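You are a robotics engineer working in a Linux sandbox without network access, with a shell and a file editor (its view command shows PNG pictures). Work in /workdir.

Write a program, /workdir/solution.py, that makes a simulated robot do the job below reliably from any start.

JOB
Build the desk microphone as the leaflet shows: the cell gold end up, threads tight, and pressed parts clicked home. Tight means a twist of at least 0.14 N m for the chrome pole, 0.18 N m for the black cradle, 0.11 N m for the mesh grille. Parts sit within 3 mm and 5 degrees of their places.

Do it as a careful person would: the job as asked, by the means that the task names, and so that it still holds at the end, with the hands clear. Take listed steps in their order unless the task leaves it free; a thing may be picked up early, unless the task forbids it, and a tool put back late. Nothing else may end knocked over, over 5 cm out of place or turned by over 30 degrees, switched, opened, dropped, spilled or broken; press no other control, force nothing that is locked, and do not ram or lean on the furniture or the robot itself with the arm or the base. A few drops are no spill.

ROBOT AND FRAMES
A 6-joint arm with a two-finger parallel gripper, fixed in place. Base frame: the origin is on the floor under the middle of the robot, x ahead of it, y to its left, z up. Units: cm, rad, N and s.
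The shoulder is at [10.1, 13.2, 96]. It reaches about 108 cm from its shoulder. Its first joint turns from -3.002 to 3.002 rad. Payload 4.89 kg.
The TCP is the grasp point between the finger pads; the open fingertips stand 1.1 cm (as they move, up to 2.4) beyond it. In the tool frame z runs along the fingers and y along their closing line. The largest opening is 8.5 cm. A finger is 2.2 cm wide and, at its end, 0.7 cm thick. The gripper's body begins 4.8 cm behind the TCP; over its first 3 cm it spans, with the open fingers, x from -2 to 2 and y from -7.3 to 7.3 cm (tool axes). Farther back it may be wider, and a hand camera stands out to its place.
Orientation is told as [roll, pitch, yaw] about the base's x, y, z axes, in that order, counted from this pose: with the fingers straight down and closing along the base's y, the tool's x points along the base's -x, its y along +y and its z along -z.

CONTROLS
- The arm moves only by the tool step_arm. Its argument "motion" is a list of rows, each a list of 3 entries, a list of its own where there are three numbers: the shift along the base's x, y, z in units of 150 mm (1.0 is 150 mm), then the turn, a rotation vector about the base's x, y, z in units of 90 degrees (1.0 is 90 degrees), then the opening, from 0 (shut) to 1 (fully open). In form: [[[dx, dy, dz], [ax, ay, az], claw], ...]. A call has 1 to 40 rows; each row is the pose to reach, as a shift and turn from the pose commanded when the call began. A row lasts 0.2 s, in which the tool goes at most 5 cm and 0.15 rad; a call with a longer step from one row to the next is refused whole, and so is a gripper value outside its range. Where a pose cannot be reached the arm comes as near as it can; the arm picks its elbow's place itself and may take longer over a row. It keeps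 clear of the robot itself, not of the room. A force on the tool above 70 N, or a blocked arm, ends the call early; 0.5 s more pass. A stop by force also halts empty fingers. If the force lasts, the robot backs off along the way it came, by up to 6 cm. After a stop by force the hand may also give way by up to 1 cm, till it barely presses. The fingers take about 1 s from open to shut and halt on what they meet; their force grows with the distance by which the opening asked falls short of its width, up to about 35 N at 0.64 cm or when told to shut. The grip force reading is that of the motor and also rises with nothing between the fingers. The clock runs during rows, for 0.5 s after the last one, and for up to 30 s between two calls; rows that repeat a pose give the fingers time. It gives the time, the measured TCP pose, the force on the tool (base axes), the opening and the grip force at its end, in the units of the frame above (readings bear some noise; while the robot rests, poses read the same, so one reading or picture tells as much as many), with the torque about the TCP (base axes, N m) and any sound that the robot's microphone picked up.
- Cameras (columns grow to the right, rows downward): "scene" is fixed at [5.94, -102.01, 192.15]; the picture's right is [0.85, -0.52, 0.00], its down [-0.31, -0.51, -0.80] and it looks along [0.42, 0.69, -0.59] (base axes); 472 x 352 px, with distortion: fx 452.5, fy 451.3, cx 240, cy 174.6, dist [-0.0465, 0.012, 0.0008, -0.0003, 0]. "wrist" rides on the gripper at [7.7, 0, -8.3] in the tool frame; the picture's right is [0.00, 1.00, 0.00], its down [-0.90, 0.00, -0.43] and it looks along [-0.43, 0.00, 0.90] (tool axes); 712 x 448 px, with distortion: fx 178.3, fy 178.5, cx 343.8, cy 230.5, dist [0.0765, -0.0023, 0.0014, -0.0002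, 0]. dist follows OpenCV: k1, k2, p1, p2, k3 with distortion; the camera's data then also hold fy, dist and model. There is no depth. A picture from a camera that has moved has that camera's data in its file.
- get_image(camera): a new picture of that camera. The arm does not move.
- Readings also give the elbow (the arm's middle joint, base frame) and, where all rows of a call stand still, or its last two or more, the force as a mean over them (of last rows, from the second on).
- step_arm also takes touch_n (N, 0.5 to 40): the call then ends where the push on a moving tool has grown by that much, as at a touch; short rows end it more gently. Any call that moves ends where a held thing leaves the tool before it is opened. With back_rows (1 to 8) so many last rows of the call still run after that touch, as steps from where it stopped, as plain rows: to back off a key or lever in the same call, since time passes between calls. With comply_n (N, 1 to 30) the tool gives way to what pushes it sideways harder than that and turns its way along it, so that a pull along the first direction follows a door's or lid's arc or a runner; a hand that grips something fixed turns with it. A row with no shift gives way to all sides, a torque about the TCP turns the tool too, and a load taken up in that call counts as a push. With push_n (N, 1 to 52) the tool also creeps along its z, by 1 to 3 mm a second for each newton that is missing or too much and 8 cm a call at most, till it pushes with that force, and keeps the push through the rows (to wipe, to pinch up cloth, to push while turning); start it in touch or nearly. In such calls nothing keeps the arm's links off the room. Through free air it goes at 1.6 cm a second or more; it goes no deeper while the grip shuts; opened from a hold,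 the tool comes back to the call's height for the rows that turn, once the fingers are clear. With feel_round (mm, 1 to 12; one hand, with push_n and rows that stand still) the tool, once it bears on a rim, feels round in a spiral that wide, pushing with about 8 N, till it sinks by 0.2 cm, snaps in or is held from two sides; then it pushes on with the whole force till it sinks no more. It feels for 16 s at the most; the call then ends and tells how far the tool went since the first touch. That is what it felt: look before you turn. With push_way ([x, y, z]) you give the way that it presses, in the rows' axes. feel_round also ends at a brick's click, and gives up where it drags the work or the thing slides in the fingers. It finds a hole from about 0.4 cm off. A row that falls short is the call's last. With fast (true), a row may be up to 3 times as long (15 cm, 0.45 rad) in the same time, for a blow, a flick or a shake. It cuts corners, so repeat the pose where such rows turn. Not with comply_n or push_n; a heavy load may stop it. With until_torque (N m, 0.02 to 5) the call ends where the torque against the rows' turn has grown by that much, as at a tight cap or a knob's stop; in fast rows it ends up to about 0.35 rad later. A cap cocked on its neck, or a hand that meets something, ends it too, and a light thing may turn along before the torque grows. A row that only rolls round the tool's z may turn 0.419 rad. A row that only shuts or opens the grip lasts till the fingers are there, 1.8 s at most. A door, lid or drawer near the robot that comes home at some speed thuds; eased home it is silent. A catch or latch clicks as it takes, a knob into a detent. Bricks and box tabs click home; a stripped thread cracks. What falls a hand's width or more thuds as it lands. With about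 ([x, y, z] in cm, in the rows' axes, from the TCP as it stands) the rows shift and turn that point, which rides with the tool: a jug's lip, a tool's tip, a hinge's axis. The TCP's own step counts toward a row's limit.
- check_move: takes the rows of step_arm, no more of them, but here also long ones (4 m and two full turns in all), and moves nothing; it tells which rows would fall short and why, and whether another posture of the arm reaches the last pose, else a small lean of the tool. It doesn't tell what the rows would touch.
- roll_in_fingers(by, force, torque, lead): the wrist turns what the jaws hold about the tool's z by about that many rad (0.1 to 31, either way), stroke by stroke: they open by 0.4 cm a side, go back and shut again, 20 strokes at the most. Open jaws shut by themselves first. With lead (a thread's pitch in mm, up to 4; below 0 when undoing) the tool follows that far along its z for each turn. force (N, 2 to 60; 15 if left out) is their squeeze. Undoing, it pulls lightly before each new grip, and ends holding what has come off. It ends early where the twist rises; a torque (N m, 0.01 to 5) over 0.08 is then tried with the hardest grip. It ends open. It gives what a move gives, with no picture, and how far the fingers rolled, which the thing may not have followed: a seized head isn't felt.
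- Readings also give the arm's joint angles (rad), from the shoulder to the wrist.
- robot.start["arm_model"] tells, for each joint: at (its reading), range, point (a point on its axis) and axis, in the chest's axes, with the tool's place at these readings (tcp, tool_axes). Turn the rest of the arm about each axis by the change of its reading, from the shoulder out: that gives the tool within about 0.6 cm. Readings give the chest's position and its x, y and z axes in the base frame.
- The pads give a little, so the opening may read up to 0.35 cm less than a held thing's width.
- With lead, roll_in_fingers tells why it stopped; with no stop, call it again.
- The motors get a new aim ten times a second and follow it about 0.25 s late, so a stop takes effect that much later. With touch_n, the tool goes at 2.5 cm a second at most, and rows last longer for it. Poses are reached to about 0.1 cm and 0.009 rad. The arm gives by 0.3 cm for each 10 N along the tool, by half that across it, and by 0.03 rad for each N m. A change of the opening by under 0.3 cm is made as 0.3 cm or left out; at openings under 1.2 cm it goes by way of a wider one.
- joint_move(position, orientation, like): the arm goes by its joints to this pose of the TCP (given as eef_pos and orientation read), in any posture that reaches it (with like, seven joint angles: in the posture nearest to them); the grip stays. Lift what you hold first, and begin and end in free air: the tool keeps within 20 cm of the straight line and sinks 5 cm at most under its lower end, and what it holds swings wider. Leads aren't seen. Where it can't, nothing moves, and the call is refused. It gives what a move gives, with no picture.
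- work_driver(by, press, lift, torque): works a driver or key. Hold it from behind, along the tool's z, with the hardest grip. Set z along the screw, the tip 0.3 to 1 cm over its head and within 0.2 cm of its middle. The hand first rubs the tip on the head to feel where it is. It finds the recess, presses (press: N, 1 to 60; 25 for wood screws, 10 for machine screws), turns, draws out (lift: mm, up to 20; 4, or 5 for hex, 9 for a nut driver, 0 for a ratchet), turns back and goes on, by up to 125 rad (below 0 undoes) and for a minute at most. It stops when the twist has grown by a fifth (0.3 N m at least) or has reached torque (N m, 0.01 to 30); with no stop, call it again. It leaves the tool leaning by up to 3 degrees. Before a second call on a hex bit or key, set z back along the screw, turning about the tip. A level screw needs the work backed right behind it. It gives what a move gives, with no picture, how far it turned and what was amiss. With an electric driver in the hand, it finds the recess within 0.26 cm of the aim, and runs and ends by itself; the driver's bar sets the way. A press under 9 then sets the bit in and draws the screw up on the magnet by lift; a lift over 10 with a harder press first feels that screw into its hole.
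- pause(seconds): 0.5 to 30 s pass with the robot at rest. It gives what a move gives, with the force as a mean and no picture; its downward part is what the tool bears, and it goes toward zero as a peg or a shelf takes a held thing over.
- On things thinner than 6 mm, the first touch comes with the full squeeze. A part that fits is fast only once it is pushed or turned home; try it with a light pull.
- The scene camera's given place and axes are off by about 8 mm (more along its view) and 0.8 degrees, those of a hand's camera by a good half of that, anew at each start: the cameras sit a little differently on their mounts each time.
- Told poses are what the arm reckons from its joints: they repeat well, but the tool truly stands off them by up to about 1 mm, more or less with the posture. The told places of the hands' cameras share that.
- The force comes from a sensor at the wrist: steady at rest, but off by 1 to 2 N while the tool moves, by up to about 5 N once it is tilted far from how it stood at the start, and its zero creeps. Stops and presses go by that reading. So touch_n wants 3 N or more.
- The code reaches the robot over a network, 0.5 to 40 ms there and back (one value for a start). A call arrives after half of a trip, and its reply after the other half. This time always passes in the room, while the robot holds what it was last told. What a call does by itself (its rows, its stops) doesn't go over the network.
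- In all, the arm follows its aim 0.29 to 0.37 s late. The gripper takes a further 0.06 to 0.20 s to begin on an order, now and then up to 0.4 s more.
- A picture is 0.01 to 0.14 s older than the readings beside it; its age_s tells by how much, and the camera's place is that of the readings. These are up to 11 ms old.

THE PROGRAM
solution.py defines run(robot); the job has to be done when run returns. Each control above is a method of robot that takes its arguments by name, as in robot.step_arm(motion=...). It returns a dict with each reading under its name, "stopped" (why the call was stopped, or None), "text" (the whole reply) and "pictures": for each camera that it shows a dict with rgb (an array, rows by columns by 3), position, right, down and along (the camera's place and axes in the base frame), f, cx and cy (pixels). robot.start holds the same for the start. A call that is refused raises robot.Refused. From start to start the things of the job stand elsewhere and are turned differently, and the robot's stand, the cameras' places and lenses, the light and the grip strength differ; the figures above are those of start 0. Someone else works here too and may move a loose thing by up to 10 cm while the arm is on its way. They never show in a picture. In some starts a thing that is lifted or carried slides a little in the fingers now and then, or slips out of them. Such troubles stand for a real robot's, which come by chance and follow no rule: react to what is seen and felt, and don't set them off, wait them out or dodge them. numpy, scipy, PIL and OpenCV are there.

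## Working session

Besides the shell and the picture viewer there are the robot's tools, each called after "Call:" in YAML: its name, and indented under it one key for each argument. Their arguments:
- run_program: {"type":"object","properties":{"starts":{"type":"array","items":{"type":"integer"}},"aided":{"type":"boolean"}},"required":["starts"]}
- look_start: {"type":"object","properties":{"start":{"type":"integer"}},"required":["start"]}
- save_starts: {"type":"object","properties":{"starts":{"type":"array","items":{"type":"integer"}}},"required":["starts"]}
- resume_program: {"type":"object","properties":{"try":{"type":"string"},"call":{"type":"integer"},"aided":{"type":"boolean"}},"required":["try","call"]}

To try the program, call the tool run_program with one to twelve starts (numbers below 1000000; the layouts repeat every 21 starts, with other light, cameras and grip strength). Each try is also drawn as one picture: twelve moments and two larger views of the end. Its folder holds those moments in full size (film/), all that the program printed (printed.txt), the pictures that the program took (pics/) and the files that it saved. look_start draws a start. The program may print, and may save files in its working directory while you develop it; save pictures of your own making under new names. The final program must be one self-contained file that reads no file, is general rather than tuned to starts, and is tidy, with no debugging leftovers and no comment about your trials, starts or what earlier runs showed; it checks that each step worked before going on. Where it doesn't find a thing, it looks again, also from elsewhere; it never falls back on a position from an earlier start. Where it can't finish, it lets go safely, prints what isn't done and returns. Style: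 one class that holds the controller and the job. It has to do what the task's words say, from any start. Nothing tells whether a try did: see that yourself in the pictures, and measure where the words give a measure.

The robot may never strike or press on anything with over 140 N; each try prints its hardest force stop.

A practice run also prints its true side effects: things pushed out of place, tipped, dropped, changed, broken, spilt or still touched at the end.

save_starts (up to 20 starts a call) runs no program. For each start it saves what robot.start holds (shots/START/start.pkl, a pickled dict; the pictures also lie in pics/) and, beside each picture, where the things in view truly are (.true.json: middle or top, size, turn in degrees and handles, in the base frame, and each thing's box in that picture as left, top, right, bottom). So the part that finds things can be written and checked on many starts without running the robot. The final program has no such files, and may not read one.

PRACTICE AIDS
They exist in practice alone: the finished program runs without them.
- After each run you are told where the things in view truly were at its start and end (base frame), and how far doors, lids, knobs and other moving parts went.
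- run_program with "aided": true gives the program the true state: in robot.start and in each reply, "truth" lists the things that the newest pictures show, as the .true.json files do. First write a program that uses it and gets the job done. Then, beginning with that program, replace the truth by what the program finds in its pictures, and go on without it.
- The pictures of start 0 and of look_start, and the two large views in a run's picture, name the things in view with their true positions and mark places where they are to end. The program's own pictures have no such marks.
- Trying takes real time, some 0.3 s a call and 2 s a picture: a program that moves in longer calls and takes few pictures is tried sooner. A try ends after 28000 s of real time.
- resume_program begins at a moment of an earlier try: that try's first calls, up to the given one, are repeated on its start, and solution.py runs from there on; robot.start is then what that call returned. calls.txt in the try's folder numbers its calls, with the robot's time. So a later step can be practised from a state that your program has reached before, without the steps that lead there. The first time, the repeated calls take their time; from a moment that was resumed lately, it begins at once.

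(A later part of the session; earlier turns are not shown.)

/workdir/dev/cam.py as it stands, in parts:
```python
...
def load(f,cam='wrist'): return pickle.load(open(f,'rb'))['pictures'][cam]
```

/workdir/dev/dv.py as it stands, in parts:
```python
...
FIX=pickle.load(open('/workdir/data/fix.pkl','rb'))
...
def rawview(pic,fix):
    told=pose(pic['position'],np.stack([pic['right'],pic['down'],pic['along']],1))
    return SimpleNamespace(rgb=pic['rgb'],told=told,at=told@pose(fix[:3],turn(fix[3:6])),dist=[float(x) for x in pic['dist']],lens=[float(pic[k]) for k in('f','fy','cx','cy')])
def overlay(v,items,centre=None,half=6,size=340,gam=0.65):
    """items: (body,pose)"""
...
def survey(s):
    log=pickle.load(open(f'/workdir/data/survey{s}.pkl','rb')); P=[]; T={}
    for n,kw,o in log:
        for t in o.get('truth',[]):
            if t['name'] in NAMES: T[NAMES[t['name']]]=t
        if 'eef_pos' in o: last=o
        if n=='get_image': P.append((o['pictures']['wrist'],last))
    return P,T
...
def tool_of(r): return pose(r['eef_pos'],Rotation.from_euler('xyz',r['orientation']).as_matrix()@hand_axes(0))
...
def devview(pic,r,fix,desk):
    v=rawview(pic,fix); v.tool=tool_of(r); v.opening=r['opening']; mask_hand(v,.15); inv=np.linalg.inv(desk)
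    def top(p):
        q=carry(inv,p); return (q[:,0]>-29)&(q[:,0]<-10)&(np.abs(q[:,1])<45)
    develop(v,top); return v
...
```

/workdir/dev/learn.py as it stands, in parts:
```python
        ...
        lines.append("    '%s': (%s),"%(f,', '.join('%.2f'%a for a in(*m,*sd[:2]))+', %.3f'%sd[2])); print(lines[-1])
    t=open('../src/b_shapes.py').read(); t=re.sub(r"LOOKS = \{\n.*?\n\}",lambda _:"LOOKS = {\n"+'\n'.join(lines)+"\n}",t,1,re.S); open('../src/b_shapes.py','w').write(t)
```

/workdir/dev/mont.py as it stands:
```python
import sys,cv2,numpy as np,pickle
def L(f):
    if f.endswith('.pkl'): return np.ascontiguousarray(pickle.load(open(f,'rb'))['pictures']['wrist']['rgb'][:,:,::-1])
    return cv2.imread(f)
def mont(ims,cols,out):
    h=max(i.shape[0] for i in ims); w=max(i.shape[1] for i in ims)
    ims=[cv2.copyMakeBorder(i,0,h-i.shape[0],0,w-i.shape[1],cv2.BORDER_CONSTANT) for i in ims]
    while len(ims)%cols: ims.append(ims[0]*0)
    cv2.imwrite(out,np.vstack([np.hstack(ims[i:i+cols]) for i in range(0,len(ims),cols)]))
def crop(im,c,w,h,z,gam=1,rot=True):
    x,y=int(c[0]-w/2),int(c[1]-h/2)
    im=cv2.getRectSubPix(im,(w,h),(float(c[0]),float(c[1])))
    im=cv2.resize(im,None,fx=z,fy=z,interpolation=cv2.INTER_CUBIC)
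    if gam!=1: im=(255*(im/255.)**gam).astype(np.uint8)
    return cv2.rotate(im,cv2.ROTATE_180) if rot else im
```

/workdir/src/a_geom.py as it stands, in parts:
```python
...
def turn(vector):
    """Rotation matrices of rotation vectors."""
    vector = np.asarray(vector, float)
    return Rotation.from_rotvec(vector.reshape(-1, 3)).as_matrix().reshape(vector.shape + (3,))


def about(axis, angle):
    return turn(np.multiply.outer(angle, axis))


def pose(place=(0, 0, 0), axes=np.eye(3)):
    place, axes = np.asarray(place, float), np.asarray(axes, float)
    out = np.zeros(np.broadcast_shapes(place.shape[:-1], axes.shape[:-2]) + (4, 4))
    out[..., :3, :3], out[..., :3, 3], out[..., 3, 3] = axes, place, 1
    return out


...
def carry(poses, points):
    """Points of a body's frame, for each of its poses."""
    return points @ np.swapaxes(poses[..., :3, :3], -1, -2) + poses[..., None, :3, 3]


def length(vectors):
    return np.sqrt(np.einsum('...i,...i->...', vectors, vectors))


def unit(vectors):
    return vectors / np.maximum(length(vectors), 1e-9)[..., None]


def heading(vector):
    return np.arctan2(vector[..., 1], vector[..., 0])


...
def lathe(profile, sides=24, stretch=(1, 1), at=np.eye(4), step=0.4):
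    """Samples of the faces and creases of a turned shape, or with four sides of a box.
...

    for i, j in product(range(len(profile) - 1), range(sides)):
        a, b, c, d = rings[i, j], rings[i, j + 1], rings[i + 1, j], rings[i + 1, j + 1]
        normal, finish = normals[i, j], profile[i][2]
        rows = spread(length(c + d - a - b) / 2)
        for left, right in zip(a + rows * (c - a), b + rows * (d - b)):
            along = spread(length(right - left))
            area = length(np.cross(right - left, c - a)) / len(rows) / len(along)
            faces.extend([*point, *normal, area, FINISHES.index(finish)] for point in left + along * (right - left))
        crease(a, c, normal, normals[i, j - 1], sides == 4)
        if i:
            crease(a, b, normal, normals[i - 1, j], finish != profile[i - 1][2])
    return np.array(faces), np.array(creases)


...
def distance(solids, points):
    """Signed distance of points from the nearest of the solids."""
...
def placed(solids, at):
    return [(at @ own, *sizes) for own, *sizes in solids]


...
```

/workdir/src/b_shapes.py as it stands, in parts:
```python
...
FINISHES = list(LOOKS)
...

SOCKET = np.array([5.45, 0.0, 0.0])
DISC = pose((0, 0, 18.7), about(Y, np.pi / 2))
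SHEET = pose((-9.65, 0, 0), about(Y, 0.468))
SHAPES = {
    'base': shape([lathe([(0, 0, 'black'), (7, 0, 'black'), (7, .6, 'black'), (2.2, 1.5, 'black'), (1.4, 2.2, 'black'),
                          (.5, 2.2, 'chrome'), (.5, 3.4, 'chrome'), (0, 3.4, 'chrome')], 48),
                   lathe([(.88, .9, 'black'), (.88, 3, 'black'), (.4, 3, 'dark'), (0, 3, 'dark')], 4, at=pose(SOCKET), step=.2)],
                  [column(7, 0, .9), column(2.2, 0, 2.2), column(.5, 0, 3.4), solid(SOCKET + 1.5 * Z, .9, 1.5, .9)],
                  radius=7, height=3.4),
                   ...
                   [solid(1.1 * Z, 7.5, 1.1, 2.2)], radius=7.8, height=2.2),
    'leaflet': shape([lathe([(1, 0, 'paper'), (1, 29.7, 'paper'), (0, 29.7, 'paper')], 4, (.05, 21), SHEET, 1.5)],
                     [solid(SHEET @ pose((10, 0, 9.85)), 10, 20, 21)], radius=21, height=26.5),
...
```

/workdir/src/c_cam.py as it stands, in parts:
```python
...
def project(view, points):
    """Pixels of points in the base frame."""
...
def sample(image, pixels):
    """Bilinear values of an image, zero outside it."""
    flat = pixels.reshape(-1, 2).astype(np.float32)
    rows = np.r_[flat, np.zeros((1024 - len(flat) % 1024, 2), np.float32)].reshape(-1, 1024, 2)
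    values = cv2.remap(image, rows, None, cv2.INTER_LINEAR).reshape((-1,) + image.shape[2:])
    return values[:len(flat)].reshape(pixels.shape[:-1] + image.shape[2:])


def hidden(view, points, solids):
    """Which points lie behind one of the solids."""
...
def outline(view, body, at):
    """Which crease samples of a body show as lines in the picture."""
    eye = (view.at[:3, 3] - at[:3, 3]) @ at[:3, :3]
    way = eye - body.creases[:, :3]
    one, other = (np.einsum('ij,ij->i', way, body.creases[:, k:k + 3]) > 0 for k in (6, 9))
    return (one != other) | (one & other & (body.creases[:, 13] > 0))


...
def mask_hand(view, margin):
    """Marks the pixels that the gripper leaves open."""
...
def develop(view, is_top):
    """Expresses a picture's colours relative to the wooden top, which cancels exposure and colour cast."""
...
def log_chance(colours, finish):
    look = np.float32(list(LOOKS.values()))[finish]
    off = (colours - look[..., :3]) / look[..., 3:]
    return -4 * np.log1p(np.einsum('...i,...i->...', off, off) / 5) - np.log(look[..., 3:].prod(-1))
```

View /workdir/pics/a.png

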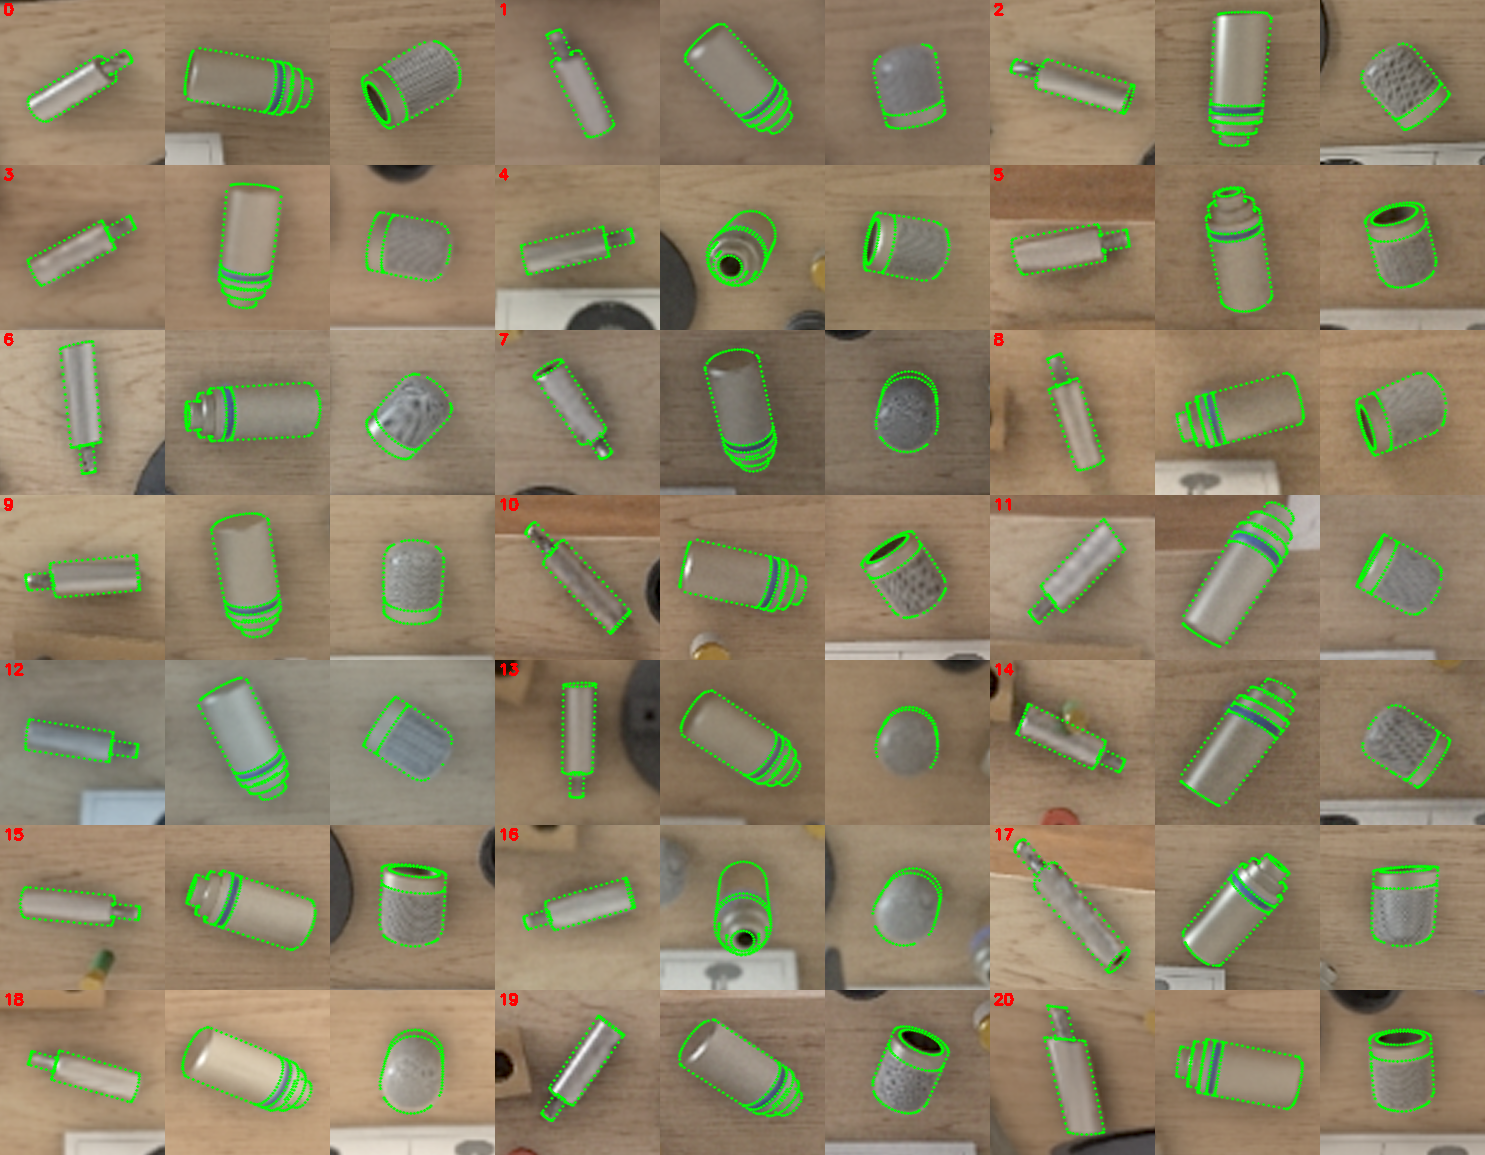

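```bash
cd /workdir; cat > src/d_fit.py <<'E'


# ---------------------------------------------------------------- finding things

EDGE_STEP, EDGE_WORTH = 0.3, 12.0


def likeness(view, pixels, finish):
    """Log odds that pixels show the given finishes."""
    seen = sample(view.colours, pixels)
    return np.clip(log_chance(seen[..., :3], finish) - seen[..., 3], -3, 3) * (finish != FINISHES.index('any'))


def face_areas(view, faces, poses):
    """The places of face samples and the pixels that each covers."""
    points = carry(poses, faces[:, :3])
    way = view.at[:3, 3] - points
    facing = np.sum(way * (faces[:, 3:6] @ np.swapaxes(poses[..., :3, :3], -1, -2)), -1)
    return points, faces[:, 6] * np.maximum(facing, 0) / length(way) ** 3 * view.lens[0] ** 2


def marks(view, body, at, solids, count, rng):
    """Samples of the faces and lines of a body that a picture should show, with their weights."""
    solids = solids + placed(body.solids, at)

    def choose(rows, shown):
        shown = np.flatnonzero(shown)
        rows = rows[rng.permutation(shown)[:count]]
        points = carry(at, rows[:, :3])
        keep = uncovered(view, project(view, points)) & ~hidden(view, points, solids)
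        return rows[keep], points[keep], len(shown) / max(len(rows), 1)

    faces, _, share = choose(body.faces, face_areas(view, body.faces, at)[1] > 0)
    area = share * face_areas(view, faces, at)[1]
    lines, points, share = choose(body.creases, outline(view, body, at))
    along = (project(view, points + .05 * lines[:, 3:6] @ at[:3, :3].T) - project(view, points)) / .05
    return SimpleNamespace(view=view, faces=faces[:, :3], finish=faces[:, 7].astype(int), area=area, lines=lines[:, :3],
                           across=unit(along)[:, ::-1] * [1, -1], span=share * lines[:, 12] * length(along))


def agreement(seen, poses, reach=1.0):
    """How well the colours and the lines of a picture agree with a body at each of the poses."""
    view = seen.view
    colours = likeness(view, project(view, carry(poses, seen.faces)), seen.finish) @ seen.area
    pixels = project(view, carry(poses, seen.lines))
    step = length(sample(view.tones, pixels + reach * seen.across) - sample(view.tones, pixels - reach * seen.across))
    return colours, (step / (step + EDGE_STEP)) @ seen.span


def freedoms(shifts=(), turns=()):
    return np.array([np.r_[shift, 0, 0, 0] for shift in shifts] + [np.r_[0, 0, 0, vector] for vector in turns])


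def on_top(shift, yaw):
    """The freedom of a thing that rests on the top."""
    return freedoms([shift * X, shift * Y], [yaw * Z])


def middle(body, at):
    return at[..., :3, 3] + body.height / 2 * at[..., :3, 2]


def fit(views, body, at, freedom, solids=(), count=160, rounds=10):
    """The pose near a guess that agrees best with the pictures.

    Each row of freedom is a likely error of the guess: a shift and a turn about the body's middle.
    """
    rng = np.random.default_rng(0)
    pivot, best, spread = middle(body, at), np.zeros(len(freedom)), np.eye(len(freedom))

    def moved(amounts):
        change = amounts @ freedom
        axes = turn(change[..., 3:])
        return pose(pivot + change[..., :3] - axes @ pivot, axes) @ at

    seen = [marks(view, body, at, list(solids), count, rng) for view in views]
    for stage in range(rounds):
        if stage == rounds // 2:
            seen = [marks(view, body, moved(best), list(solids), count, rng) for view in views]
        tries = rng.multivariate_normal(np.zeros(len(best)), spread, 10 * len(best) + 10)
        tries = best + np.r_[tries, -tries]
        poses, reach = moved(tries), 2.0 if stage < rounds // 3 else 1.0
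        score = sum(colours + EDGE_WORTH / reach * lines for colours, lines in (agreement(one, poses, reach) for one in seen))
        elite = tries[np.argsort(-score)[:len(tries) // 7]]
        spread = .25 * spread + .75 * (elite - best).T @ (elite - best) / len(elite)
        best = elite.mean(0)
    at = moved(best)
    colours, lines = np.sum([agreement(one, at) for one in seen], 0)
    area, span = sum(one.area.sum() for one in seen), sum(one.span.sum() for one in seen)
    return SimpleNamespace(at=at, score=colours + EDGE_WORTH * lines, area=area, colour=colours / max(area, 1),
                           lines=lines / max(span, 1))


def rests(name, yaws):
    """The poses in which a thing can rest with its middle over the origin."""
    body, spin = SHAPES[name], pose(0 * Z, about(Z, np.arange(yaws) * 2 * np.pi / yaws))
    upright = pose(.8 * Z if name == 'shield' else 0 * Z)
    poses = list(spin @ upright) if name in ('block', 'leaflet', 'shield') else [upright]
    if name in ('cradle', 'barrel', 'cell', 'capsule', 'grille'):
        poses.append(pose(body.height * Z, about(X, np.pi)))
    if name in ('pole', 'cradle', 'barrel', 'cell', 'capsule', 'grille', 'shield'):
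        poses += list(spin @ pose((-body.height / 2, 0, body.radius), about(Y, np.pi / 2)))
    return np.array(poses)


def search(views, name, spots, solids):
    """The pose over one of the spots in which a thing agrees best with the pictures."""
    body, rng, choices = SHAPES[name], np.random.default_rng(0), rests(name, 16)

    def scores(poses, count):
        faces, total = body.faces[rng.choice(len(body.faces), count, p=body.faces[:, 6] / body.faces[:, 6].sum())], 0
        for view in views:
            points, area = face_areas(view, faces, poses)
            pixels = project(view, points)
            total += np.sum(area / faces[:, 6] * uncovered(view, pixels) * likeness(view, pixels, faces[:, 7].astype(int)), -1)
        return total

    centres = middle(body, choices)
    promise = np.max([sum(uncovered(view, pixels) * np.max([likeness(view, pixels, finish) for finish in np.unique(body.faces[:, 7]).astype(int)], 0)
                          for view in views for pixels in [project(view, spots + height * Z)])
                      for height in np.unique(centres[:, 2].round())], 0)
    spots = spots[np.argsort(-promise)]
    spots = spots[distance(solids, spots + .5 * Z) > 0][:600]
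    poses = (pose(spots)[:, None] @ choices).reshape(-1, 4, 4)
    poses = poses[distance(solids, middle(body, poses)) > min(body.radius, body.height / 2) - .6]
    if not len(poses):
        return None
    poses = poses[np.argsort(-scores(poses, 24))[:600]]
    poses, found = poses[np.argsort(-scores(poses, 200))], []
    while len(poses) and len(found) < 5:
        found.append(fit(views, body, poses[0], on_top(.4 + body.radius / 20, .15), solids, 100, 6))
        poses = poses[(length(middle(body, poses) - middle(body, poses[0])) > 2) | (poses[:, :3, 2] @ poses[0, :3, 2] < .6)]
    return fit(views, body, max(found, key=lambda one: one.score).at, on_top(.15, .05), solids)


def calibrated(views, things, mount):
    """The hand camera's offset from its told place that makes the pictures of things agree."""
    names, sightings = list(things), []
    for view, (k, name) in product(views, enumerate(names)):
        body, at = SHAPES[name], things[name]
        others = [one for other in names if other != name for one in placed(SHAPES[other].solids, things[other])]
        way = middle(body, at) - view.at[:3, 3]
        across = unit(np.cross(way, view.at[:3, 1]))
        found = fit([view], body, at, freedoms([.25 * across, .25 * unit(np.cross(way, across))]), others, rounds=8)
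        whole = face_areas(view, body.faces, at)[1].sum()
        if found.area > .7 * whole and found.colour > .8:
            sightings.append((view.told, unit((middle(body, found.at) - view.at[:3, 3]) @ view.at[:3, :3]), k))
    if len(sightings) < 12:
        return mount
    told, ways, which = (np.array(column) for column in zip(*sightings))
    places = np.array([middle(SHAPES[name], things[name]) for name in names])

    def misses(x):
        eyes = told @ pose(x[:3], turn(x[3:6]))
        points = places + np.c_[x[6:].reshape(-1, 2), np.zeros(len(names))]
        seen = unit(np.einsum('ni,nij->nj', points[which] - eyes[:, :3, 3], eyes[:, :3, :3]))
        return np.r_[(seen - ways).ravel() / .002, x[:3] / .5, x[3:6] / .01, x[6:]]

    x = least_squares(misses, np.zeros(6 + 2 * len(names)), loss='soft_l1').x
    return pose(x[:3], turn(x[3:6]))
E
cat >> src/c_cam.py <<'E'


def uncovered(view, pixels):
    return sample(view.open, pixels) > 0.99
E
cd dev; cat > t7.py <<'E'
from dv import *
W=pickle.load(open('../data/poses.pkl','rb')); M={}
def grid(at,x0,x1,y0,y1,d): return carry(at,np.array([(x,y,0) for x in np.arange(x0,x1,d) for y in np.arange(y0,y1,d)]))
for s in eval(sys.argv[1]):
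    P,T=survey(s); A=W[s]; t0=time.time()
    sc=pickle.load(open(f'../data/survey{s}.pkl','rb'))[0][2]['pictures']['scene']; aim=sc['position']+(80-sc['position'][2])/sc['along'][2]*sc['along']
    v=rawview(P[0][0],np.zeros(6)); v.tool=tool_of(P[0][1]); v.opening=8.5; mask_hand(v,.5); develop(v,lambda p: length(p-aim)<25)
    f=search([v],'leaflet',grid(pose(aim,about(Z,heading(aim-SHOULDER))),-10,50,-45,45,3),[])
    d=np.linalg.inv(A['leaflet'])@f.at
    print(s,'leaflet',d[:2,3],round(heading(d[:3,0])/DEGREE,1),round(f.colour,2),round(f.lines,2),round(time.time()-t0,1))
E
python t7.py "range(21)"
```

```text
0 leaflet [1.82 0.26] 3.5 2.51 0.45 0.3
1 leaflet [3.98 0.83] -2.2 2.58 0.41 0.2
2 leaflet [3.76 0.15] -0.5 2.44 0.38 0.2
3 leaflet [ 0.68 -0.61] -0.9 2.48 0.54 0.2
4 leaflet [ 9.21 -1.06] -3.7 2.78 0.29 0.2
5 leaflet [2.07 2.02] -1.1 2.58 0.52 0.2
6 leaflet [1.62 0.53] 3.2 2.43 0.5 0.2
7 leaflet [ 4.13 -1.28] -0.9 2.58 0.45 0.2
8 leaflet [1.36 0.28] -2.2 2.42 0.46 0.2
9 leaflet [1.44 0.33] -2.4 2.46 0.45 0.2
10 leaflet [ 7.28 -3.41] -27.4 2.4 0.18 0.2
11 leaflet [ 2.48 -0.6 ] -2.4 2.73 0.43 0.2
12 leaflet [ 3.39 -1.47] 7.7 2.65 0.39 0.2
13 leaflet [2.13 1.02] -2.5 2.56 0.4 0.2
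14 leaflet [ 4.83 -1.33] 0.3 2.53 0.33 0.2
15 leaflet [ 8.26 -3.41] -17.5 2.74 0.24 0.2
16 leaflet [-36.76  68.93] 123.5 3.0 0.08 0.2
17 leaflet [ 6.76 -1.55] 12.2 2.74 0.3 0.2
18 leaflet [5.27 0.32] 0.5 2.56 0.34 0.2
19 leaflet [10.15 -2.85] -18.9 2.68 0.22 0.2
20 leaflet [1.65 0.7 ] -1.1 2.51 0.47 0.2
```

```bash
cd /workdir; python - <<'E'
p='src/b_shapes.py'; s=open(p).read()
s=s.replace("""4, (.05, 21), SHEET, 1.5)],""","""4, (.05, 21), SHEET, 1.5),
                      bare_top(-13.15, 0, 3.5, 25), bare_top(-7.15, 23, 2.5, 2), bare_top(-7.15, -23, 2.5, 2)],""")
s=s.replace("""SOCKET = np""","""def bare_top(x, y, half_depth, half_width):
    faces, creases = lathe([(1, 0, 'wood'), (0, 0, 'wood')], 4, (half_depth, half_width), pose((x, y, 0)), 1.5)
    return faces, creases[:0]


SOCKET = np""",1)
open(p,'w').write(s)
E
cd dev; python t7.py "range(21)"
```

```text
0 leaflet [ 2.29 -0.47] 3.1 1.97 0.48 0.2
1 leaflet [ 0.81 -0.13] 4.1 2.06 0.48 0.2
2 leaflet [ 3.8  -2.87] -17.2 1.79 0.25 0.2
3 leaflet [ 3.47 -8.2 ] 15.2 1.69 0.2 0.2
4 leaflet [ 1.24 -1.85] -3.1 2.02 0.26 0.2
5 leaflet [ 1.15 -0.17] -4.4 1.94 0.44 0.2
6 leaflet [0.46 0.42] 4.0 1.95 0.47 0.2
7 leaflet [ 1.6  -7.47] -1.8 1.81 0.34 0.2
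8 leaflet [ 0.56 -0.42] 3.8 1.95 0.47 0.2
9 leaflet [ 0.34 -0.89] 2.1 1.96 0.58 0.2
10 leaflet [-0.03 -0.6 ] 0.6 1.98 0.53 0.2
11 leaflet [0.36 0.06] 7.6 2.12 0.47 0.2
12 leaflet [ 1.06 -1.77] -3.3 1.99 0.36 0.2
13 leaflet [ 1.06 -0.99] -5.2 1.79 0.35 0.2
14 leaflet [ 0.43 -8.28] 0.3 1.9 0.33 0.2
15 leaflet [ 1.14 -0.29] 0.2 1.92 0.54 0.2
16 leaflet [-42.44  52.97] 148.8 1.6 0.09 0.2
17 leaflet [ 0.62 -1.  ] -0.9 2.1 0.3 0.2
18 leaflet [ 1.55 -1.92] -0.8 2.0 0.31 0.2
19 leaflet [ 1.98 -1.99] -2.2 1.98 0.26 0.2
20 leaflet [ 0.73 -1.45] -3.4 1.85 0.43 0.2
```

```bash
cd /workdir; python - <<'E'
p='src/b_shapes.py'; s=open(p).read()
s=s.replace("""lathe([(1, 0, 'paper'), (1, 29.7, 'paper'), (0, 29.7, 'paper')], 4, (.05, 21), SHEET, 1.5),
                      bare_top(-13.15, 0, 3.5, 25), bare_top(-7.15, 23, 2.5, 2), bare_top(-7.15, -23, 2.5, 2)],""","""lathe([(1, 0, 'paper'), (1, 7, 'any'), (1, 29.7, 'any'), (0, 29.7, 'any')], 4, (.05, 21), SHEET, 1.5),
                      bare_top(-12.65, 0, 3, 21), bare_top(-6, 25, 7, 4), bare_top(-6, -25, 7, 4)],""")
open(p,'w').write(s)
p='src/a_geom.py'; s=open(p).read()
s=s.replace("finish != profile[i - 1][2])","finish != profile[i - 1][2] and (finish != 'any' or length(normal - normals[i - 1, j]) > .1))")
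s=s.replace("""            faces.extend([*point, *normal, area, FINISHES.index(finish)] for point in left + along * (right - left))""","""            if finish != 'any':
                faces.extend([*point, *normal, area, FINISHES.index(finish)] for point in left + along * (right - left))""")
open(p,'w').write(s)
p='src/d_fit.py'; s=open(p).read()
s=s.replace(" * (finish != FINISHES.index('any'))","")
i=s.index("def search"); j=s.index("def calibrated")
s=s[:i]+'''def candidates(views, name, spots, solids):
    """Resting poses of a thing over those spots where the pictures show its colours."""
    body, choices = SHAPES[name], rests(name, 16)

    def promise(view, height):
        pixels = project(view, spots + height * Z)
        return uncovered(view, pixels) * np.max([likeness(view, pixels, finish) for finish in set(body.faces[:, 7].astype(int))], 0)

    spots = spots[distance(solids, spots + .5 * Z) > 0]
    order = np.argsort(-np.max([sum(promise(view, height) for view in views) for height in set(middle(body, choices)[:, 2].round())], 0))
    poses = (pose(spots[order[:800]])[:, None] @ choices).reshape(-1, 4, 4)
    return poses[distance(solids, middle(body, poses)) > min(body.radius, body.height / 2) - .6]


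def search(views, body, poses, solids):
    """The best fit among many rough poses."""
    rng = np.random.default_rng(0)

    def scores(count):
        faces, total = body.faces[rng.choice(len(body.faces), count, p=body.faces[:, 6] / body.faces[:, 6].sum())], 0
        for view in views:
            points, area = face_areas(view, faces, poses)
            pixels = project(view, points)
            total += np.sum(area / faces[:, 6] * uncovered(view, pixels) * likeness(view, pixels, faces[:, 7].astype(int)), -1)
        return total

    poses = poses[np.argsort(-scores(30))[:800]]
    poses, found = poses[np.argsort(-scores(200))], []
    while len(poses) and len(found) < 5:
        found.append(fit(views, body, poses[0], on_top(.4 + body.radius / 20, .15), solids, 100, 6))
        poses = poses[(length(middle(body, poses) - middle(body, poses[0])) > 2) | (poses[:, :3, 2] @ poses[0, :3, 2] < .6)]
    return fit(views, body, max(found, key=lambda one: one.score).at, on_top(.15 + body.radius / 50, .05), solids)


'''+s[j:]
open(p,'w').write(s)
p='dev/t7.py'; s=open(p).read()
s=s.replace("f=search([v],'leaflet',grid(pose(aim,about(Z,heading(aim-SHOULDER))),-10,50,-45,45,3),[])","b=heading(aim-SHOULDER); f=search([v],SHAPES['leaflet'],pose(grid(pose(aim,about(Z,b)),-10,50,-45,45,2)[:,None],about(Z,b+np.arange(-.7,.7,.08))).reshape(-1,4,4),[])")
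open(p,'w').write(s)
E
cd dev; python t7.py "range(21)"
```

```text
0 leaflet [ 1.51 -0.06] 1.2 1.04 0.55 0.3
1 leaflet [ 0.89 -0.28] -0.9 1.12 0.6 0.2
2 leaflet [0.6  0.69] 0.7 0.91 0.64 0.2
3 leaflet [ 0.41 -0.56] -0.9 0.81 0.52 0.2
4 leaflet [0.41 0.42] 2.4 0.84 0.53 0.2
5 leaflet [0.24 0.68] -0.4 1.06 0.54 0.2
6 leaflet [0.23 0.36] -1.2 1.06 0.51 0.2
7 leaflet [ 0.67 -1.02] 1.3 1.13 0.53 0.2
8 leaflet [ 0.27 -0.63] -0.6 0.83 0.55 0.2
9 leaflet [-0.05 -0.8 ] -0.2 0.87 0.59 0.3
10 leaflet [-0.14 -0.7 ] -0.4 0.98 0.52 0.3
11 leaflet [-0.42  0.19] 0.0 1.19 0.56 0.2
12 leaflet [ 0.46 -0.8 ] 0.2 1.06 0.59 0.3
13 leaflet [ 0.38 -0.26] -0.6 0.94 0.51 0.3
14 leaflet [ 0.55 -0.32] 1.6 1.15 0.64 0.2
15 leaflet [ 0.54 -0.62] -0.6 0.81 0.54 0.2
16 leaflet [0.31 0.45] -2.9 1.09 0.49 0.3
17 leaflet [-0.03 -0.67] -0.7 0.83 0.37 0.3
18 leaflet [ 0.88 -0.16] 0.3 0.87 0.42 0.3
19 leaflet [0.83 0.24] 1.0 0.9 0.52 0.3
20 leaflet [-0.29 -0.64] 0.0 0.77 0.55 0.3
```

```bash
cd /workdir/dev; cat > t8.py <<'E'
from dv import *
W=pickle.load(open('../data/poses.pkl','rb')); M={}
def grid(at,x0,x1,y0,y1,d): return carry(at,np.array([(x,y,0) for x in np.arange(x0,x1,d) for y in np.arange(y0,y1,d)]))
ORDER=['base','fern','pen pot','shield','block','barrel','cradle','grille','capsule','ring','cell','pole']
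def sol(Th,but=None): return [x for k,a in Th.items() if k!=but for x in placed(SHAPES[k].solids,a)]
for s in eval(sys.argv[1]):
    P,T=survey(s); A=W[s]; t0=time.time(); L=A['leaflet']
    V=[devview(p,r,np.zeros(6),L) for p,r in P[1:]]
    Th={'leaflet':L}; F={}
    for n in ORDER:
        spots=grid(L,-15,10,-55,55,1) if n in('fern','pen pot') else grid(L,-34,8,-50,50,1.5 if n in('base','block') else .6)
        f=search(V,SHAPES[n],candidates(V,n,spots,sol(Th)),sol(Th)); Th[n]=f.at; F[n]=f
    t1=time.time(); mount=np.eye(4)
    for it in range(2):
        mount=calibrated(V,{k:Th[k] for k in('base','barrel','cradle','grille','capsule','ring','cell','pole')},mount)
        for v in V: v.at=v.told@mount
        for n in ORDER: F[n]=fit(V,SHAPES[n],Th[n],on_top(.2,.05),sol(Th,n)); Th[n]=F[n].at
    M[s]=mount; out=[]
    for n in ORDER:
        e=(middle(SHAPES[n],Th[n])-(T[n]['centre'] if n in T else middle(SHAPES[n],A[n])))[:2]; a=np.degrees(np.arccos(np.clip(Th[n][:3,2]@A[n][:3,2],-1,1)))
        out.append('%s %.0f%s(%.1f/%.0f)'%(n[:3],10*length(e),'!%.0f'%a if a>4 else '',F[n].colour,100*F[n].lines))
    print(s,' '.join(out),'|',mount[:3,3]-FIX[s][:3],np.degrees(Rotation.from_matrix(mount[:3,:3]).as_rotvec()-FIX[s][3:6]),'%.0f+%.0f'%(t1-t0,time.time()-t1),flush=True)
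E
export OMP_NUM_THREADS=1 OPENBLAS_NUM_THREADS=1; python t8.py "range(0,11)" > /tmp/a & python t8.py "range(11,21)" > /tmp/b; wait; cat /tmp/a /tmp/b
```

```text
0 bas 1(2.7/47) fer 25(2.2/31) pen 1(1.3/0) shi 257!90(2.6/19) blo 2(2.1/26) bar 2(1.7/42) cra 1(2.7/48) gri 1(2.5/45) cap 1(2.0/61) rin 1(2.9/64) cel 1(2.0/56) pol 200!158(2.0/55) | [ 0.04  0.05 -0.  ] [ 0.03 -0.05  0.04] 18+11
1 bas 1(2.7/46) fer 18(2.2/31) pen 3(1.0/0) shi 333!90(2.4/18) blo 4(2.4/22) bar 1(2.1/43) cra 1(2.6/44) gri 1(2.7/45) cap 1(1.8/55) rin 1(2.9/58) cel 1(2.6/55) pol 237!82(2.1/50) | [ 0.   -0.15  0.  ] [-0.23 -0.05  0.01] 19+11
2 bas 1(2.7/51) fer 18(2.3/33) pen 1(1.0/0) shi 303!90(1.9/17) blo 2(1.6/26) bar 1(1.7/46) cra 0(2.8/47) gri 0(2.6/49) cap 1(2.3/62) rin 1(2.7/65) cel 0(2.3/58) pol 754!8(1.1/42) | [0.19 0.3  0.  ] [ 0.28 -0.27 -0.03] 18+10
3 bas 0(2.7/45) fer 24(2.1/32) pen 3(0.9/0) shi 277!90(2.4/19) blo 8(2.4/22) bar 1(2.1/44) cra 1(2.8/45) gri 1(2.4/44) cap 1(2.3/59) rin 1(2.7/62) cel 0(2.7/59) pol 2(2.0/53) | [-0.03 -0.07 -0.03] [-0.07  0.02  0.02] 18+11
4 bas 2(2.6/46) fer 21(2.2/32) pen 3(1.2/0) shi 2(2.1/59) blo 5(1.9/23) bar 1(1.1/43) cra 2(2.7/44) gri 2(2.1/44) cap 2(1.8/52) rin 2(2.8/62) cel 2(2.8/55) pol 1(2.1/51) | [-0.03 -0.06  0.05] [-0.02  0.04 -0.  ] 19+11
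5 bas 1(2.8/52) fer 22(2.2/35) pen 2(1.1/0) shi 287!90(2.5/22) blo 4(1.9/25) bar 1(2.2/44) cra 1(2.7/48) gri 1(2.2/48) cap 0(2.3/61) rin 1(2.9/63) cel 0(2.8/58) pol 1(1.6/46) | [-0.02 -0.08  0.08] [-0.06  0.   -0.01] 20+11
6 bas 1(2.8/50) fer 24(1.9/30) pen 2(1.7/0) shi 356!90(2.3/18) blo 7(2.2/26) bar 1(1.9/37) cra 0(2.8/41) gri 1(2.5/47) cap 2(1.9/57) rin 246(2.4/25) cel 165!180(0.7/32) pol 1(2.3/46) | [-0.25 -0.05  0.07] [0.01 0.29 0.13] 19+10
7 bas 2(2.7/50) fer 19(2.1/33) pen 3(1.3/0) shi 1(2.5/59) blo 1(2.0/27) bar 2(2.0/45) cra 1(2.8/48) gri 0(2.3/43) cap 1(2.2/60) rin 1(2.8/66) cel 1(2.5/60) pol 424!90(1.6/39) | [0.03 0.04 0.05] [ 0.05 -0.06  0.  ] 19+11
8 bas 0(2.7/48) fer 18(2.1/32) pen 1(0.9/0) shi 1(2.3/54) blo 1(2.5/25) bar 2(1.9/42) cra 1(2.6/48) gri 1(2.3/44) cap 0(1.7/58) rin 1(2.8/63) cel 1(2.6/58) pol 1(2.1/50) | [ 0.04  0.01 -0.02] [ 0.02 -0.03 -0.02] 18+11
9 bas 1(2.7/48) fer 16(2.2/33) pen 3(1.3/0) shi 1(2.4/53) blo 3(2.7/22) bar 1(2.1/43) cra 1(2.7/48) gri 1(2.6/46) cap 0(1.8/60) rin 1(2.8/62) cel 1(2.7/58) pol 2(1.9/45) | [0.06 0.13 0.02] [ 0.17 -0.08  0.  ] 19+11
10 bas 1(2.7/51) fer 17(2.1/33) pen 2(1.1/0) shi 0(2.1/60) blo 1(2.4/28) bar 1(2.1/44) cra 1(2.6/50) gri 2(2.1/47) cap 0(2.0/59) rin 1(2.8/69) cel 0(2.6/64) pol 1(2.1/49) | [0.06 0.   0.04] [ 0.01 -0.11 -0.01] 19+11
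11 bas 1(2.7/50) fer 23(2.2/32) pen 3(1.3/0) shi 347!90(2.3/19) blo 4(2.0/24) bar 3(1.9/48) cra 2(2.6/45) gri 2(2.3/42) cap 1(2.3/57) rin 2(2.7/61) cel 1(2.8/53) pol 2(1.8/50) | [ 0.04  0.01 -0.15] [-0.06 -0.01 -0.01] 19+11
12 bas 1(2.7/46) fer 18(2.2/32) pen 2(1.3/0) shi 350!90(2.7/16) blo 132(2.9/11) bar 1(2.3/44) cra 1(2.6/47) gri 2(2.4/43) cap 1(1.9/57) rin 1(3.0/55) cel 0(2.8/50) pol 2(2.3/45) | [-0.05 -0.01 -0.11] [-0.12  0.02  0.02] 18+10
13 bas 1(2.7/45) fer 15(2.3/31) pen 1(0.9/0) shi 324!90(2.6/25) blo 2(2.1/24) bar 1(2.2/39) cra 0(2.7/42) gri 1(2.4/41) cap 0(2.1/53) rin 202(2.7/14) cel 1(2.5/53) pol 1(2.4/52) | [-0.02  0.06  0.01] [ 0.11 -0.04 -0.01] 18+10
14 bas 1(2.7/50) fer 20(2.2/34) pen 2(1.1/0) shi 221!90(2.0/33) blo 8(1.9/25) bar 0(1.9/44) cra 1(2.7/47) gri 2(2.5/48) cap 1(2.1/61) rin 1(2.8/66) cel 1(2.8/54) pol 352!28(1.8/51) | [-0.03 -0.1   0.01] [-0.16  0.05 -0.01] 18+11
15 bas 0(2.7/46) fer 19(2.2/33) pen 3(1.2/0) shi 338!90(2.0/23) blo 3(1.5/23) bar 1(2.1/41) cra 175!90(2.0/21) gri 1(2.2/50) cap 0(2.0/60) rin 0(2.3/58) cel 1(2.7/57) pol 2(1.9/48) | [-0.01 -0.03 -0.03] [-0.03 -0.01 -0.03] 19+11
16 bas 2(2.7/46) fer 19(2.2/33) pen 3(1.2/0) shi 376!90(2.2/18) blo 3(1.6/23) bar 1(0.6/40) cra 2(2.6/45) gri 1(2.2/46) cap 2(1.7/53) rin 161(2.4/15) cel 2(2.7/57) pol 2(2.1/53) | [ 0.07  0.03 -0.08] [-0.02 -0.17 -0.04] 21+11
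17 bas 1(2.7/51) fer 22(2.3/35) pen 3(1.3/0) shi 287!90(1.8/19) blo 2(2.4/24) bar 1(1.9/46) cra 1(2.7/47) gri 1(2.3/44) cap 2(2.3/63) rin 1(2.9/62) cel 1(1.2/54) pol 1(2.1/43) | [ 0.16 -0.01 -0.11] [-0.05 -0.2   0.01] 18+11
18 bas 1(2.7/47) fer 16(2.2/35) pen 3(1.2/0) shi 316!90(2.4/19) blo 2(2.3/22) bar 1(2.2/46) cra 1(2.6/47) gri 0(2.2/46) cap 1(2.2/62) rin 1(2.9/61) cel 1(1.9/53) pol 307!27(2.2/54) | [-0.07  0.06 -0.08] [-0.05  0.01  0.04] 19+11
19 bas 1(2.6/51) fer 21(2.1/35) pen 2(1.2/0) shi 297!90(2.8/22) blo 3(2.1/26) bar 1(2.3/49) cra 1(2.6/50) gri 1(1.9/52) cap 1(2.0/59) rin 2(1.9/59) cel 2(1.3/56) pol 1(2.0/57) | [ 0.02  0.04 -0.01] [ 0.02 -0.03  0.01] 19+11
20 bas 0(2.7/46) fer 19(2.2/31) pen 3(1.1/0) shi 222!90(2.7/18) blo 2(2.2/21) bar 1(2.1/40) cra 1(2.8/44) gri 1(2.4/45) cap 1(2.5/61) rin 1(2.8/64) cel 1(2.8/56) pol 1(2.0/50) | [ 0.15 -0.11  0.06] [-0.19 -0.27 -0.04] 20+11
```

```bash
cd /workdir; python - <<'E'
p='src/d_fit.py'; s=open(p).read()
i=s.index("def candidates"); j=s.index("def calibrated")
s=s[:i]+'''def candidates(views, name, spots, solids):
    """Resting poses of a thing over those spots where the pictures show its colours."""
    body, choices = SHAPES[name], rests(name, 16)
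    spots, around = spots[distance(solids, spots + .5 * Z) > 0], about(Z, np.arange(4) * np.pi / 2) @ X * (body.radius + 1.5)

    def shows(view, points):
        pixels = project(view, points)
        return uncovered(view, pixels) * np.max([likeness(view, pixels, k) for k in set(body.faces[:, 7].astype(int))], 0)

    promise = [sum(shows(view, spots + height * Z) - shows(view, spots[:, None] + around).mean(1) / 3 for view in views)
               for height in set(middle(body, choices)[:, 2].round())]
    poses = (pose(spots[np.argsort(-np.max(promise, 0))[:600]])[:, None] @ choices).reshape(-1, 4, 4)
    return poses[distance(solids, carry(poses, body.faces[::len(body.faces) // 12, :3])).min(1) > -.7]


def contrast(views, body, poses, count):
    """How far pictures show a body's colours within its outline and not around it, per pose."""
    faces = body.faces[np.random.default_rng(0).choice(len(body.faces), count, p=body.faces[:, 6] / body.faces[:, 6].sum())]
    points, normals = carry(poses, faces[:, :3]), faces[:, 3:6] @ np.swapaxes(poses[:, :3, :3], 1, 2)
    sums = np.zeros((2, 2, len(poses)))
    for view in views:
        facing = np.sum(unit(view.at[:3, 3] - points) * normals, -1)
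        for k, (places, weights) in enumerate([(points, facing), (points + .7 * normals, .4 - abs(facing))]):
            pixels = project(view, places)
            weights = np.maximum(weights, 0) * uncovered(view, pixels)
            sums[k] += np.sum(weights * likeness(view, pixels, faces[:, 7].astype(int)), 1), weights.sum(1)
    inside, outside = sums[:, 0] / (sums[:, 1] + np.array([[.1], [.02]]) * count)
    return inside - outside / 2


def search(views, body, poses, solids):
    """The best fit among many rough poses, if there is any."""
    found = []
    if len(poses):
        poses = poses[np.argsort(-contrast(views, body, poses, 30))[:600]]
        poses = poses[np.argsort(-contrast(views, body, poses, 200))]
    while len(poses) and len(found) < 5:
        found.append(fit(views, body, poses[0], on_top(.4 + body.radius / 20, .15), solids, 100, 6))
        poses = poses[(length(middle(body, poses) - middle(body, poses[0])) > 2) | (poses[:, :3, 2] @ poses[0, :3, 2] < .6)]
    if not found:
        return None
    merit = contrast(views, body, np.array([one.at for one in found]), 400) + [4 * one.lines for one in found]
    return fit(views, body, found[np.argmax(merit)].at, on_top(.15 + body.radius / 50, .05), solids)


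'''+s[j:]
open(p,'w').write(s)
E
cd dev; export OMP_NUM_THREADS=1 OPENBLAS_NUM_THREADS=1; python t7.py "range(21)" | awk '{printf "%s; ",$0}'; echo; python t8.py "range(0,11)" > /tmp/a & python t8.py "range(11,21)" > /tmp/b; wait; cat /tmp/a /tmp/b | sed 's/|.*\] /| /'
```

```text
0 leaflet [ 1.51 -0.05] 1.2 1.04 0.55 0.4; 1 leaflet [ 0.89 -0.28] -0.9 1.12 0.6 0.3; 2 leaflet [-11.29 -27.11] 68.9 0.09 0.25 0.3; 3 leaflet [-21.72  14.71] -55.1 0.14 0.29 0.4; 4 leaflet [-19.26 -50.14] 28.6 -0.43 0.15 0.3; 5 leaflet [-33.52 -50.11] 38.2 2.06 0.19 0.3; 6 leaflet [0.23 0.32] -1.3 1.07 0.5 0.3; 7 leaflet [-26.2  -52.86] 22.4 -0.5 0.22 0.4; 8 leaflet [-41.77 -59.82] 24.8 -2.7 0.12 0.4; 9 leaflet [-37.3  -45.03] 36.7 -3.0 0.18 0.3; 10 leaflet [-19.86 -57.4 ] 29.9 -0.36 0.13 0.3; 11 leaflet [-29.08 -53.64] 40.7 3.0 0.49 0.3; 12 leaflet [-38.63 -25.46] 26.3 -2.29 0.23 0.4; 13 leaflet [-22.08 -28.13] 97.6 0.44 0.28 0.4; 14 leaflet [ 0.55 -0.31] 1.6 1.17 0.63 0.4; 15 leaflet [-38.79 -57.22] 22.3 -3.0 0.22 0.3; 16 leaflet [0.31 0.45] -2.9 1.09 0.49 0.4; 17 leaflet [-30.03 -58.31] 40.7 -2.95 0.3 0.3; 18 leaflet [-24.98 -48.04] 29.4 -0.45 0.15 0.4; 19 leaflet [-39.91 -55.2 ] 48.6 0.0 0.0 0.4; 20 leaflet [-27.33 -55.69] 39.8 0.0 0.4 0.3; 
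0 bas 1(2.8/48) fer 20(2.2/31) pen 312(0.0/0) shi 1(2.4/57) blo 2(2.5/26) bar 2(1.7/42) cra 1(2.7/48) gri 1(2.5/45) cap 1(2.0/61) rin 1(2.9/64) cel 1(2.8/61) pol 200!158(2.1/56) | 21+11
1 bas 1(2.7/45) fer 22(2.1/31) pen 3(1.0/0) shi 351!90(2.4/20) blo 4(2.4/22) bar 1(2.1/43) cra 1(2.6/44) gri 1(2.7/45) cap 1(1.8/55) rin 1(2.9/58) cel 1(2.5/55) pol 237!82(2.1/50) | 20+11
2 bas 1(2.7/50) fer 19(2.2/32) pen 343(0.0/0) shi 372!90(1.4/22) blo 2(1.6/26) bar 1(1.7/46) cra 0(2.8/47) gri 0(2.6/49) cap 1(2.3/61) rin 1(2.7/65) cel 1(2.3/58) pol 198!150(1.4/50) | 21+11
3 bas 1(2.7/46) fer 17(2.2/31) pen 2(0.9/0) shi 383!90(2.6/17) blo 11(2.4/23) bar 1(2.1/44) cra 1(2.8/45) gri 1(2.4/44) cap 1(2.3/59) rin 1(2.7/62) cel 0(2.7/59) pol 2(2.0/53) | 20+11
4 bas 1(2.6/45) fer 22(2.2/32) pen 350(0.0/0) shi 385!90(1.5/18) blo 8(1.7/24) bar 1(1.1/43) cra 2(2.7/44) gri 2(2.1/44) cap 2(1.8/52) rin 2(2.8/62) cel 2(2.8/55) pol 1(2.1/51) | 21+11
5 bas 1(2.7/52) fer 20(2.2/34) pen 337(0.0/0) shi 1(2.3/57) blo 3(2.1/25) bar 1(2.2/44) cra 1(2.7/48) gri 1(2.2/49) cap 1(2.3/61) rin 1(2.9/63) cel 0(2.8/58) pol 232(1.7/55) | 20+11
6 bas 2(2.8/50) fer 19(2.0/31) pen 1(1.5/0) shi 356!90(2.4/20) blo 3(2.2/26) bar 1(2.0/38) cra 1(2.7/41) gri 1(2.5/47) cap 2(1.9/57) rin 2(2.4/63) cel 2(1.9/56) pol 363!91(2.0/52) | 21+11
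7 bas 2(2.7/50) fer 19(2.1/33) pen 4(1.3/0) shi 1(2.5/59) blo 1(2.1/28) bar 2(2.0/45) cra 2(2.8/48) gri 1(2.2/44) cap 2(2.2/60) rin 1(2.8/66) cel 1(2.5/60) pol 667!159(1.9/42) | 19+10
8 bas 0(2.7/48) fer 18(2.1/32) pen 1(0.9/0) shi 0(2.2/52) blo 172(2.6/21) bar 2(2.0/42) cra 1(2.6/48) gri 1(2.3/44) cap 0(1.7/58) rin 1(2.8/63) cel 1(2.6/58) pol 314!80(2.0/55) | 20+11
9 bas 1(2.7/49) fer 16(2.1/33) pen 299(0.0/0) shi 1(2.4/51) blo 268(2.4/21) bar 1(2.1/43) cra 1(2.7/48) gri 1(2.6/46) cap 0(1.8/60) rin 1(2.8/62) cel 1(2.7/58) pol 219!5(2.1/53) | 20+10
10 bas 0(2.7/51) fer 18(2.2/33) pen 2(1.1/0) shi 1(2.1/59) blo 1(2.4/28) bar 1(2.0/43) cra 1(2.5/51) gri 2(2.1/47) cap 0(2.0/59) rin 0(2.8/69) cel 0(2.6/64) pol 243!56(1.9/59) | 20+11
11 bas 1(2.7/50) fer 25(2.2/31) pen 364(0.0/0) shi 382!90(2.1/19) blo 13(1.8/25) bar 2(1.9/48) cra 2(2.7/45) gri 2(2.3/43) cap 1(2.3/57) rin 2(2.7/60) cel 1(2.8/53) pol 272!31(2.3/54) | 21+11
12 bas 1(2.6/46) fer 18(2.2/32) pen 332(0.0/0) shi 394!90(2.2/18) blo 129(2.5/16) bar 1(2.3/44) cra 0(2.6/47) gri 2(2.4/43) cap 1(1.9/57) rin 1(3.0/55) cel 0(2.8/50) pol 2(2.3/45) | 20+11
13 bas 1(2.7/45) fer 18(2.3/32) pen 293(0.0/0) shi 328!90(1.6/23) blo 154(2.5/20) bar 1(2.2/39) cra 1(2.7/42) gri 1(2.4/41) cap 1(2.0/53) rin 1(2.5/62) cel 1(2.5/53) pol 0(2.4/52) | 20+11
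14 bas 1(2.7/50) fer 20(2.2/33) pen 325(0.0/0) shi 231!90(1.9/29) blo 1(1.8/28) bar 0(1.9/44) cra 1(2.7/47) gri 3(2.5/48) cap 1(2.1/61) rin 1(2.8/66) cel 1(2.8/54) pol 2(1.4/53) | 20+11
15 bas 1(2.6/48) fer 17(2.2/32) pen 301(0.0/0) shi 0(2.2/56) blo 142(2.8/11) bar 1(2.2/42) cra 1(2.7/44) gri 1(2.2/50) cap 1(2.0/61) rin 0(2.8/58) cel 1(2.8/57) pol 2(1.9/48) | 20+11
16 bas 2(2.7/45) fer 21(2.2/33) pen 343(0.0/0) shi 2(2.6/54) blo 3(2.0/24) bar 1(0.7/39) cra 2(2.6/45) gri 1(2.2/46) cap 2(1.7/53) rin 2(2.7/54) cel 2(2.7/57) pol 2(2.1/53) | 20+11
17 bas 0(2.7/46) fer 21(2.4/35) pen 351(0.0/0) shi 375!90(1.4/19) blo 2(2.4/24) bar 1(1.9/46) cra 0(2.7/47) gri 1(2.4/44) cap 1(2.3/62) rin 1(2.9/62) cel 0(1.2/54) pol 212!55(2.0/53) | 20+11
18 bas 0(2.7/47) fer 16(2.2/36) pen 318(0.0/0) shi 315!90(2.3/20) blo 2(2.4/21) bar 1(2.2/45) cra 1(2.6/48) gri 0(2.2/46) cap 1(2.2/62) rin 0(2.9/61) cel 1(1.9/54) pol 307!27(2.2/54) | 19+10
19 bas 1(2.6/51) fer 22(2.1/35) pen 342(0.0/0) shi 2(2.1/55) blo 5(2.2/24) bar 1(2.3/49) cra 1(2.6/50) gri 1(1.9/52) cap 1(2.0/59) rin 2(2.8/62) cel 2(2.1/58) pol 1(2.0/57) | 20+11
20 bas 0(2.7/47) fer 15(2.3/31) pen 344(0.0/0) shi 270!90(2.5/17) blo 191(2.7/12) bar 1(2.1/40) cra 0(2.8/44) gri 1(2.4/45) cap 0(2.5/61) rin 1(2.8/64) cel 1(2.8/56) pol 115!104(2.0/51) | 20+10
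```

```bash
cd /workdir/dev; cat > t9.py <<'E'
from dv import *
W=pickle.load(open('../data/poses.pkl','rb')); ims=[]
def grid(at,x0,x1,y0,y1,d): return carry(at,np.array([(x,y,0) for x in np.arange(x0,x1,d) for y in np.arange(y0,y1,d)]))
def sol(Th,but=None): return [x for k,a in Th.items() if k!=but for x in placed(SHAPES[k].solids,a)]
for s,n in eval(sys.argv[1]):
    P,T=survey(s); A=W[s]; L=A['leaflet']
    V=[devview(p,r,FIX[s],L) for p,r in P[1:]]
    f=search(V,SHAPES[n],candidates(V,n,grid(L,-34,8,-50,50,.6),sol(A,n)),sol(A,n))
    g=fit(V,SHAPES[n],A[n],on_top(.1,.03),sol(A,n))
    print(s,n,carry(np.linalg.inv(L),middle(SHAPES[n],f.at)[None]),contrast(V,SHAPES[n],np.array([f.at,g.at]),400),f.lines,g.lines,f.area,g.area)
    for k in(1,3,4,6): ims.append(overlay(V[k],[(SHAPES[n],f.at)],half=15,size=250))
mont(ims,4,'/workdir/pics/a.png')
E
python t9.py "[(0,'pole'),(1,'pole'),(7,'pole'),(1,'shield'),(12,'block')]"
```

```text
0 pole [[-24.03 -50.73   1.1 ]] [2.8  2.93] 0.5561088164575787 0.4947267355075605 917.1685822112969 1272.6237672464106
1 pole [[-22.57 -50.25   1.1 ]] [2.86 2.92] 0.5153523337986216 0.46314834701427526 803.8400012068907 1275.4674199346766
7 pole [[-11.31 -27.73   1.1 ]] [2.45 2.47] 0.4737516928472691 0.4737143589350581 1264.2444707511627 1260.9332498380063
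1 shield [[-23.9    5.14   0.8 ]] [1.97 2.1 ] 0.1897939155673939 0.5077644042055959 5509.374284702421 6107.791001462095
12 block [[-33.75 -42.44   1.1 ]] [2.59 2.11] 0.16556114875934508 0.23238606221444716 4257.549674253904 6388.064666152688
```

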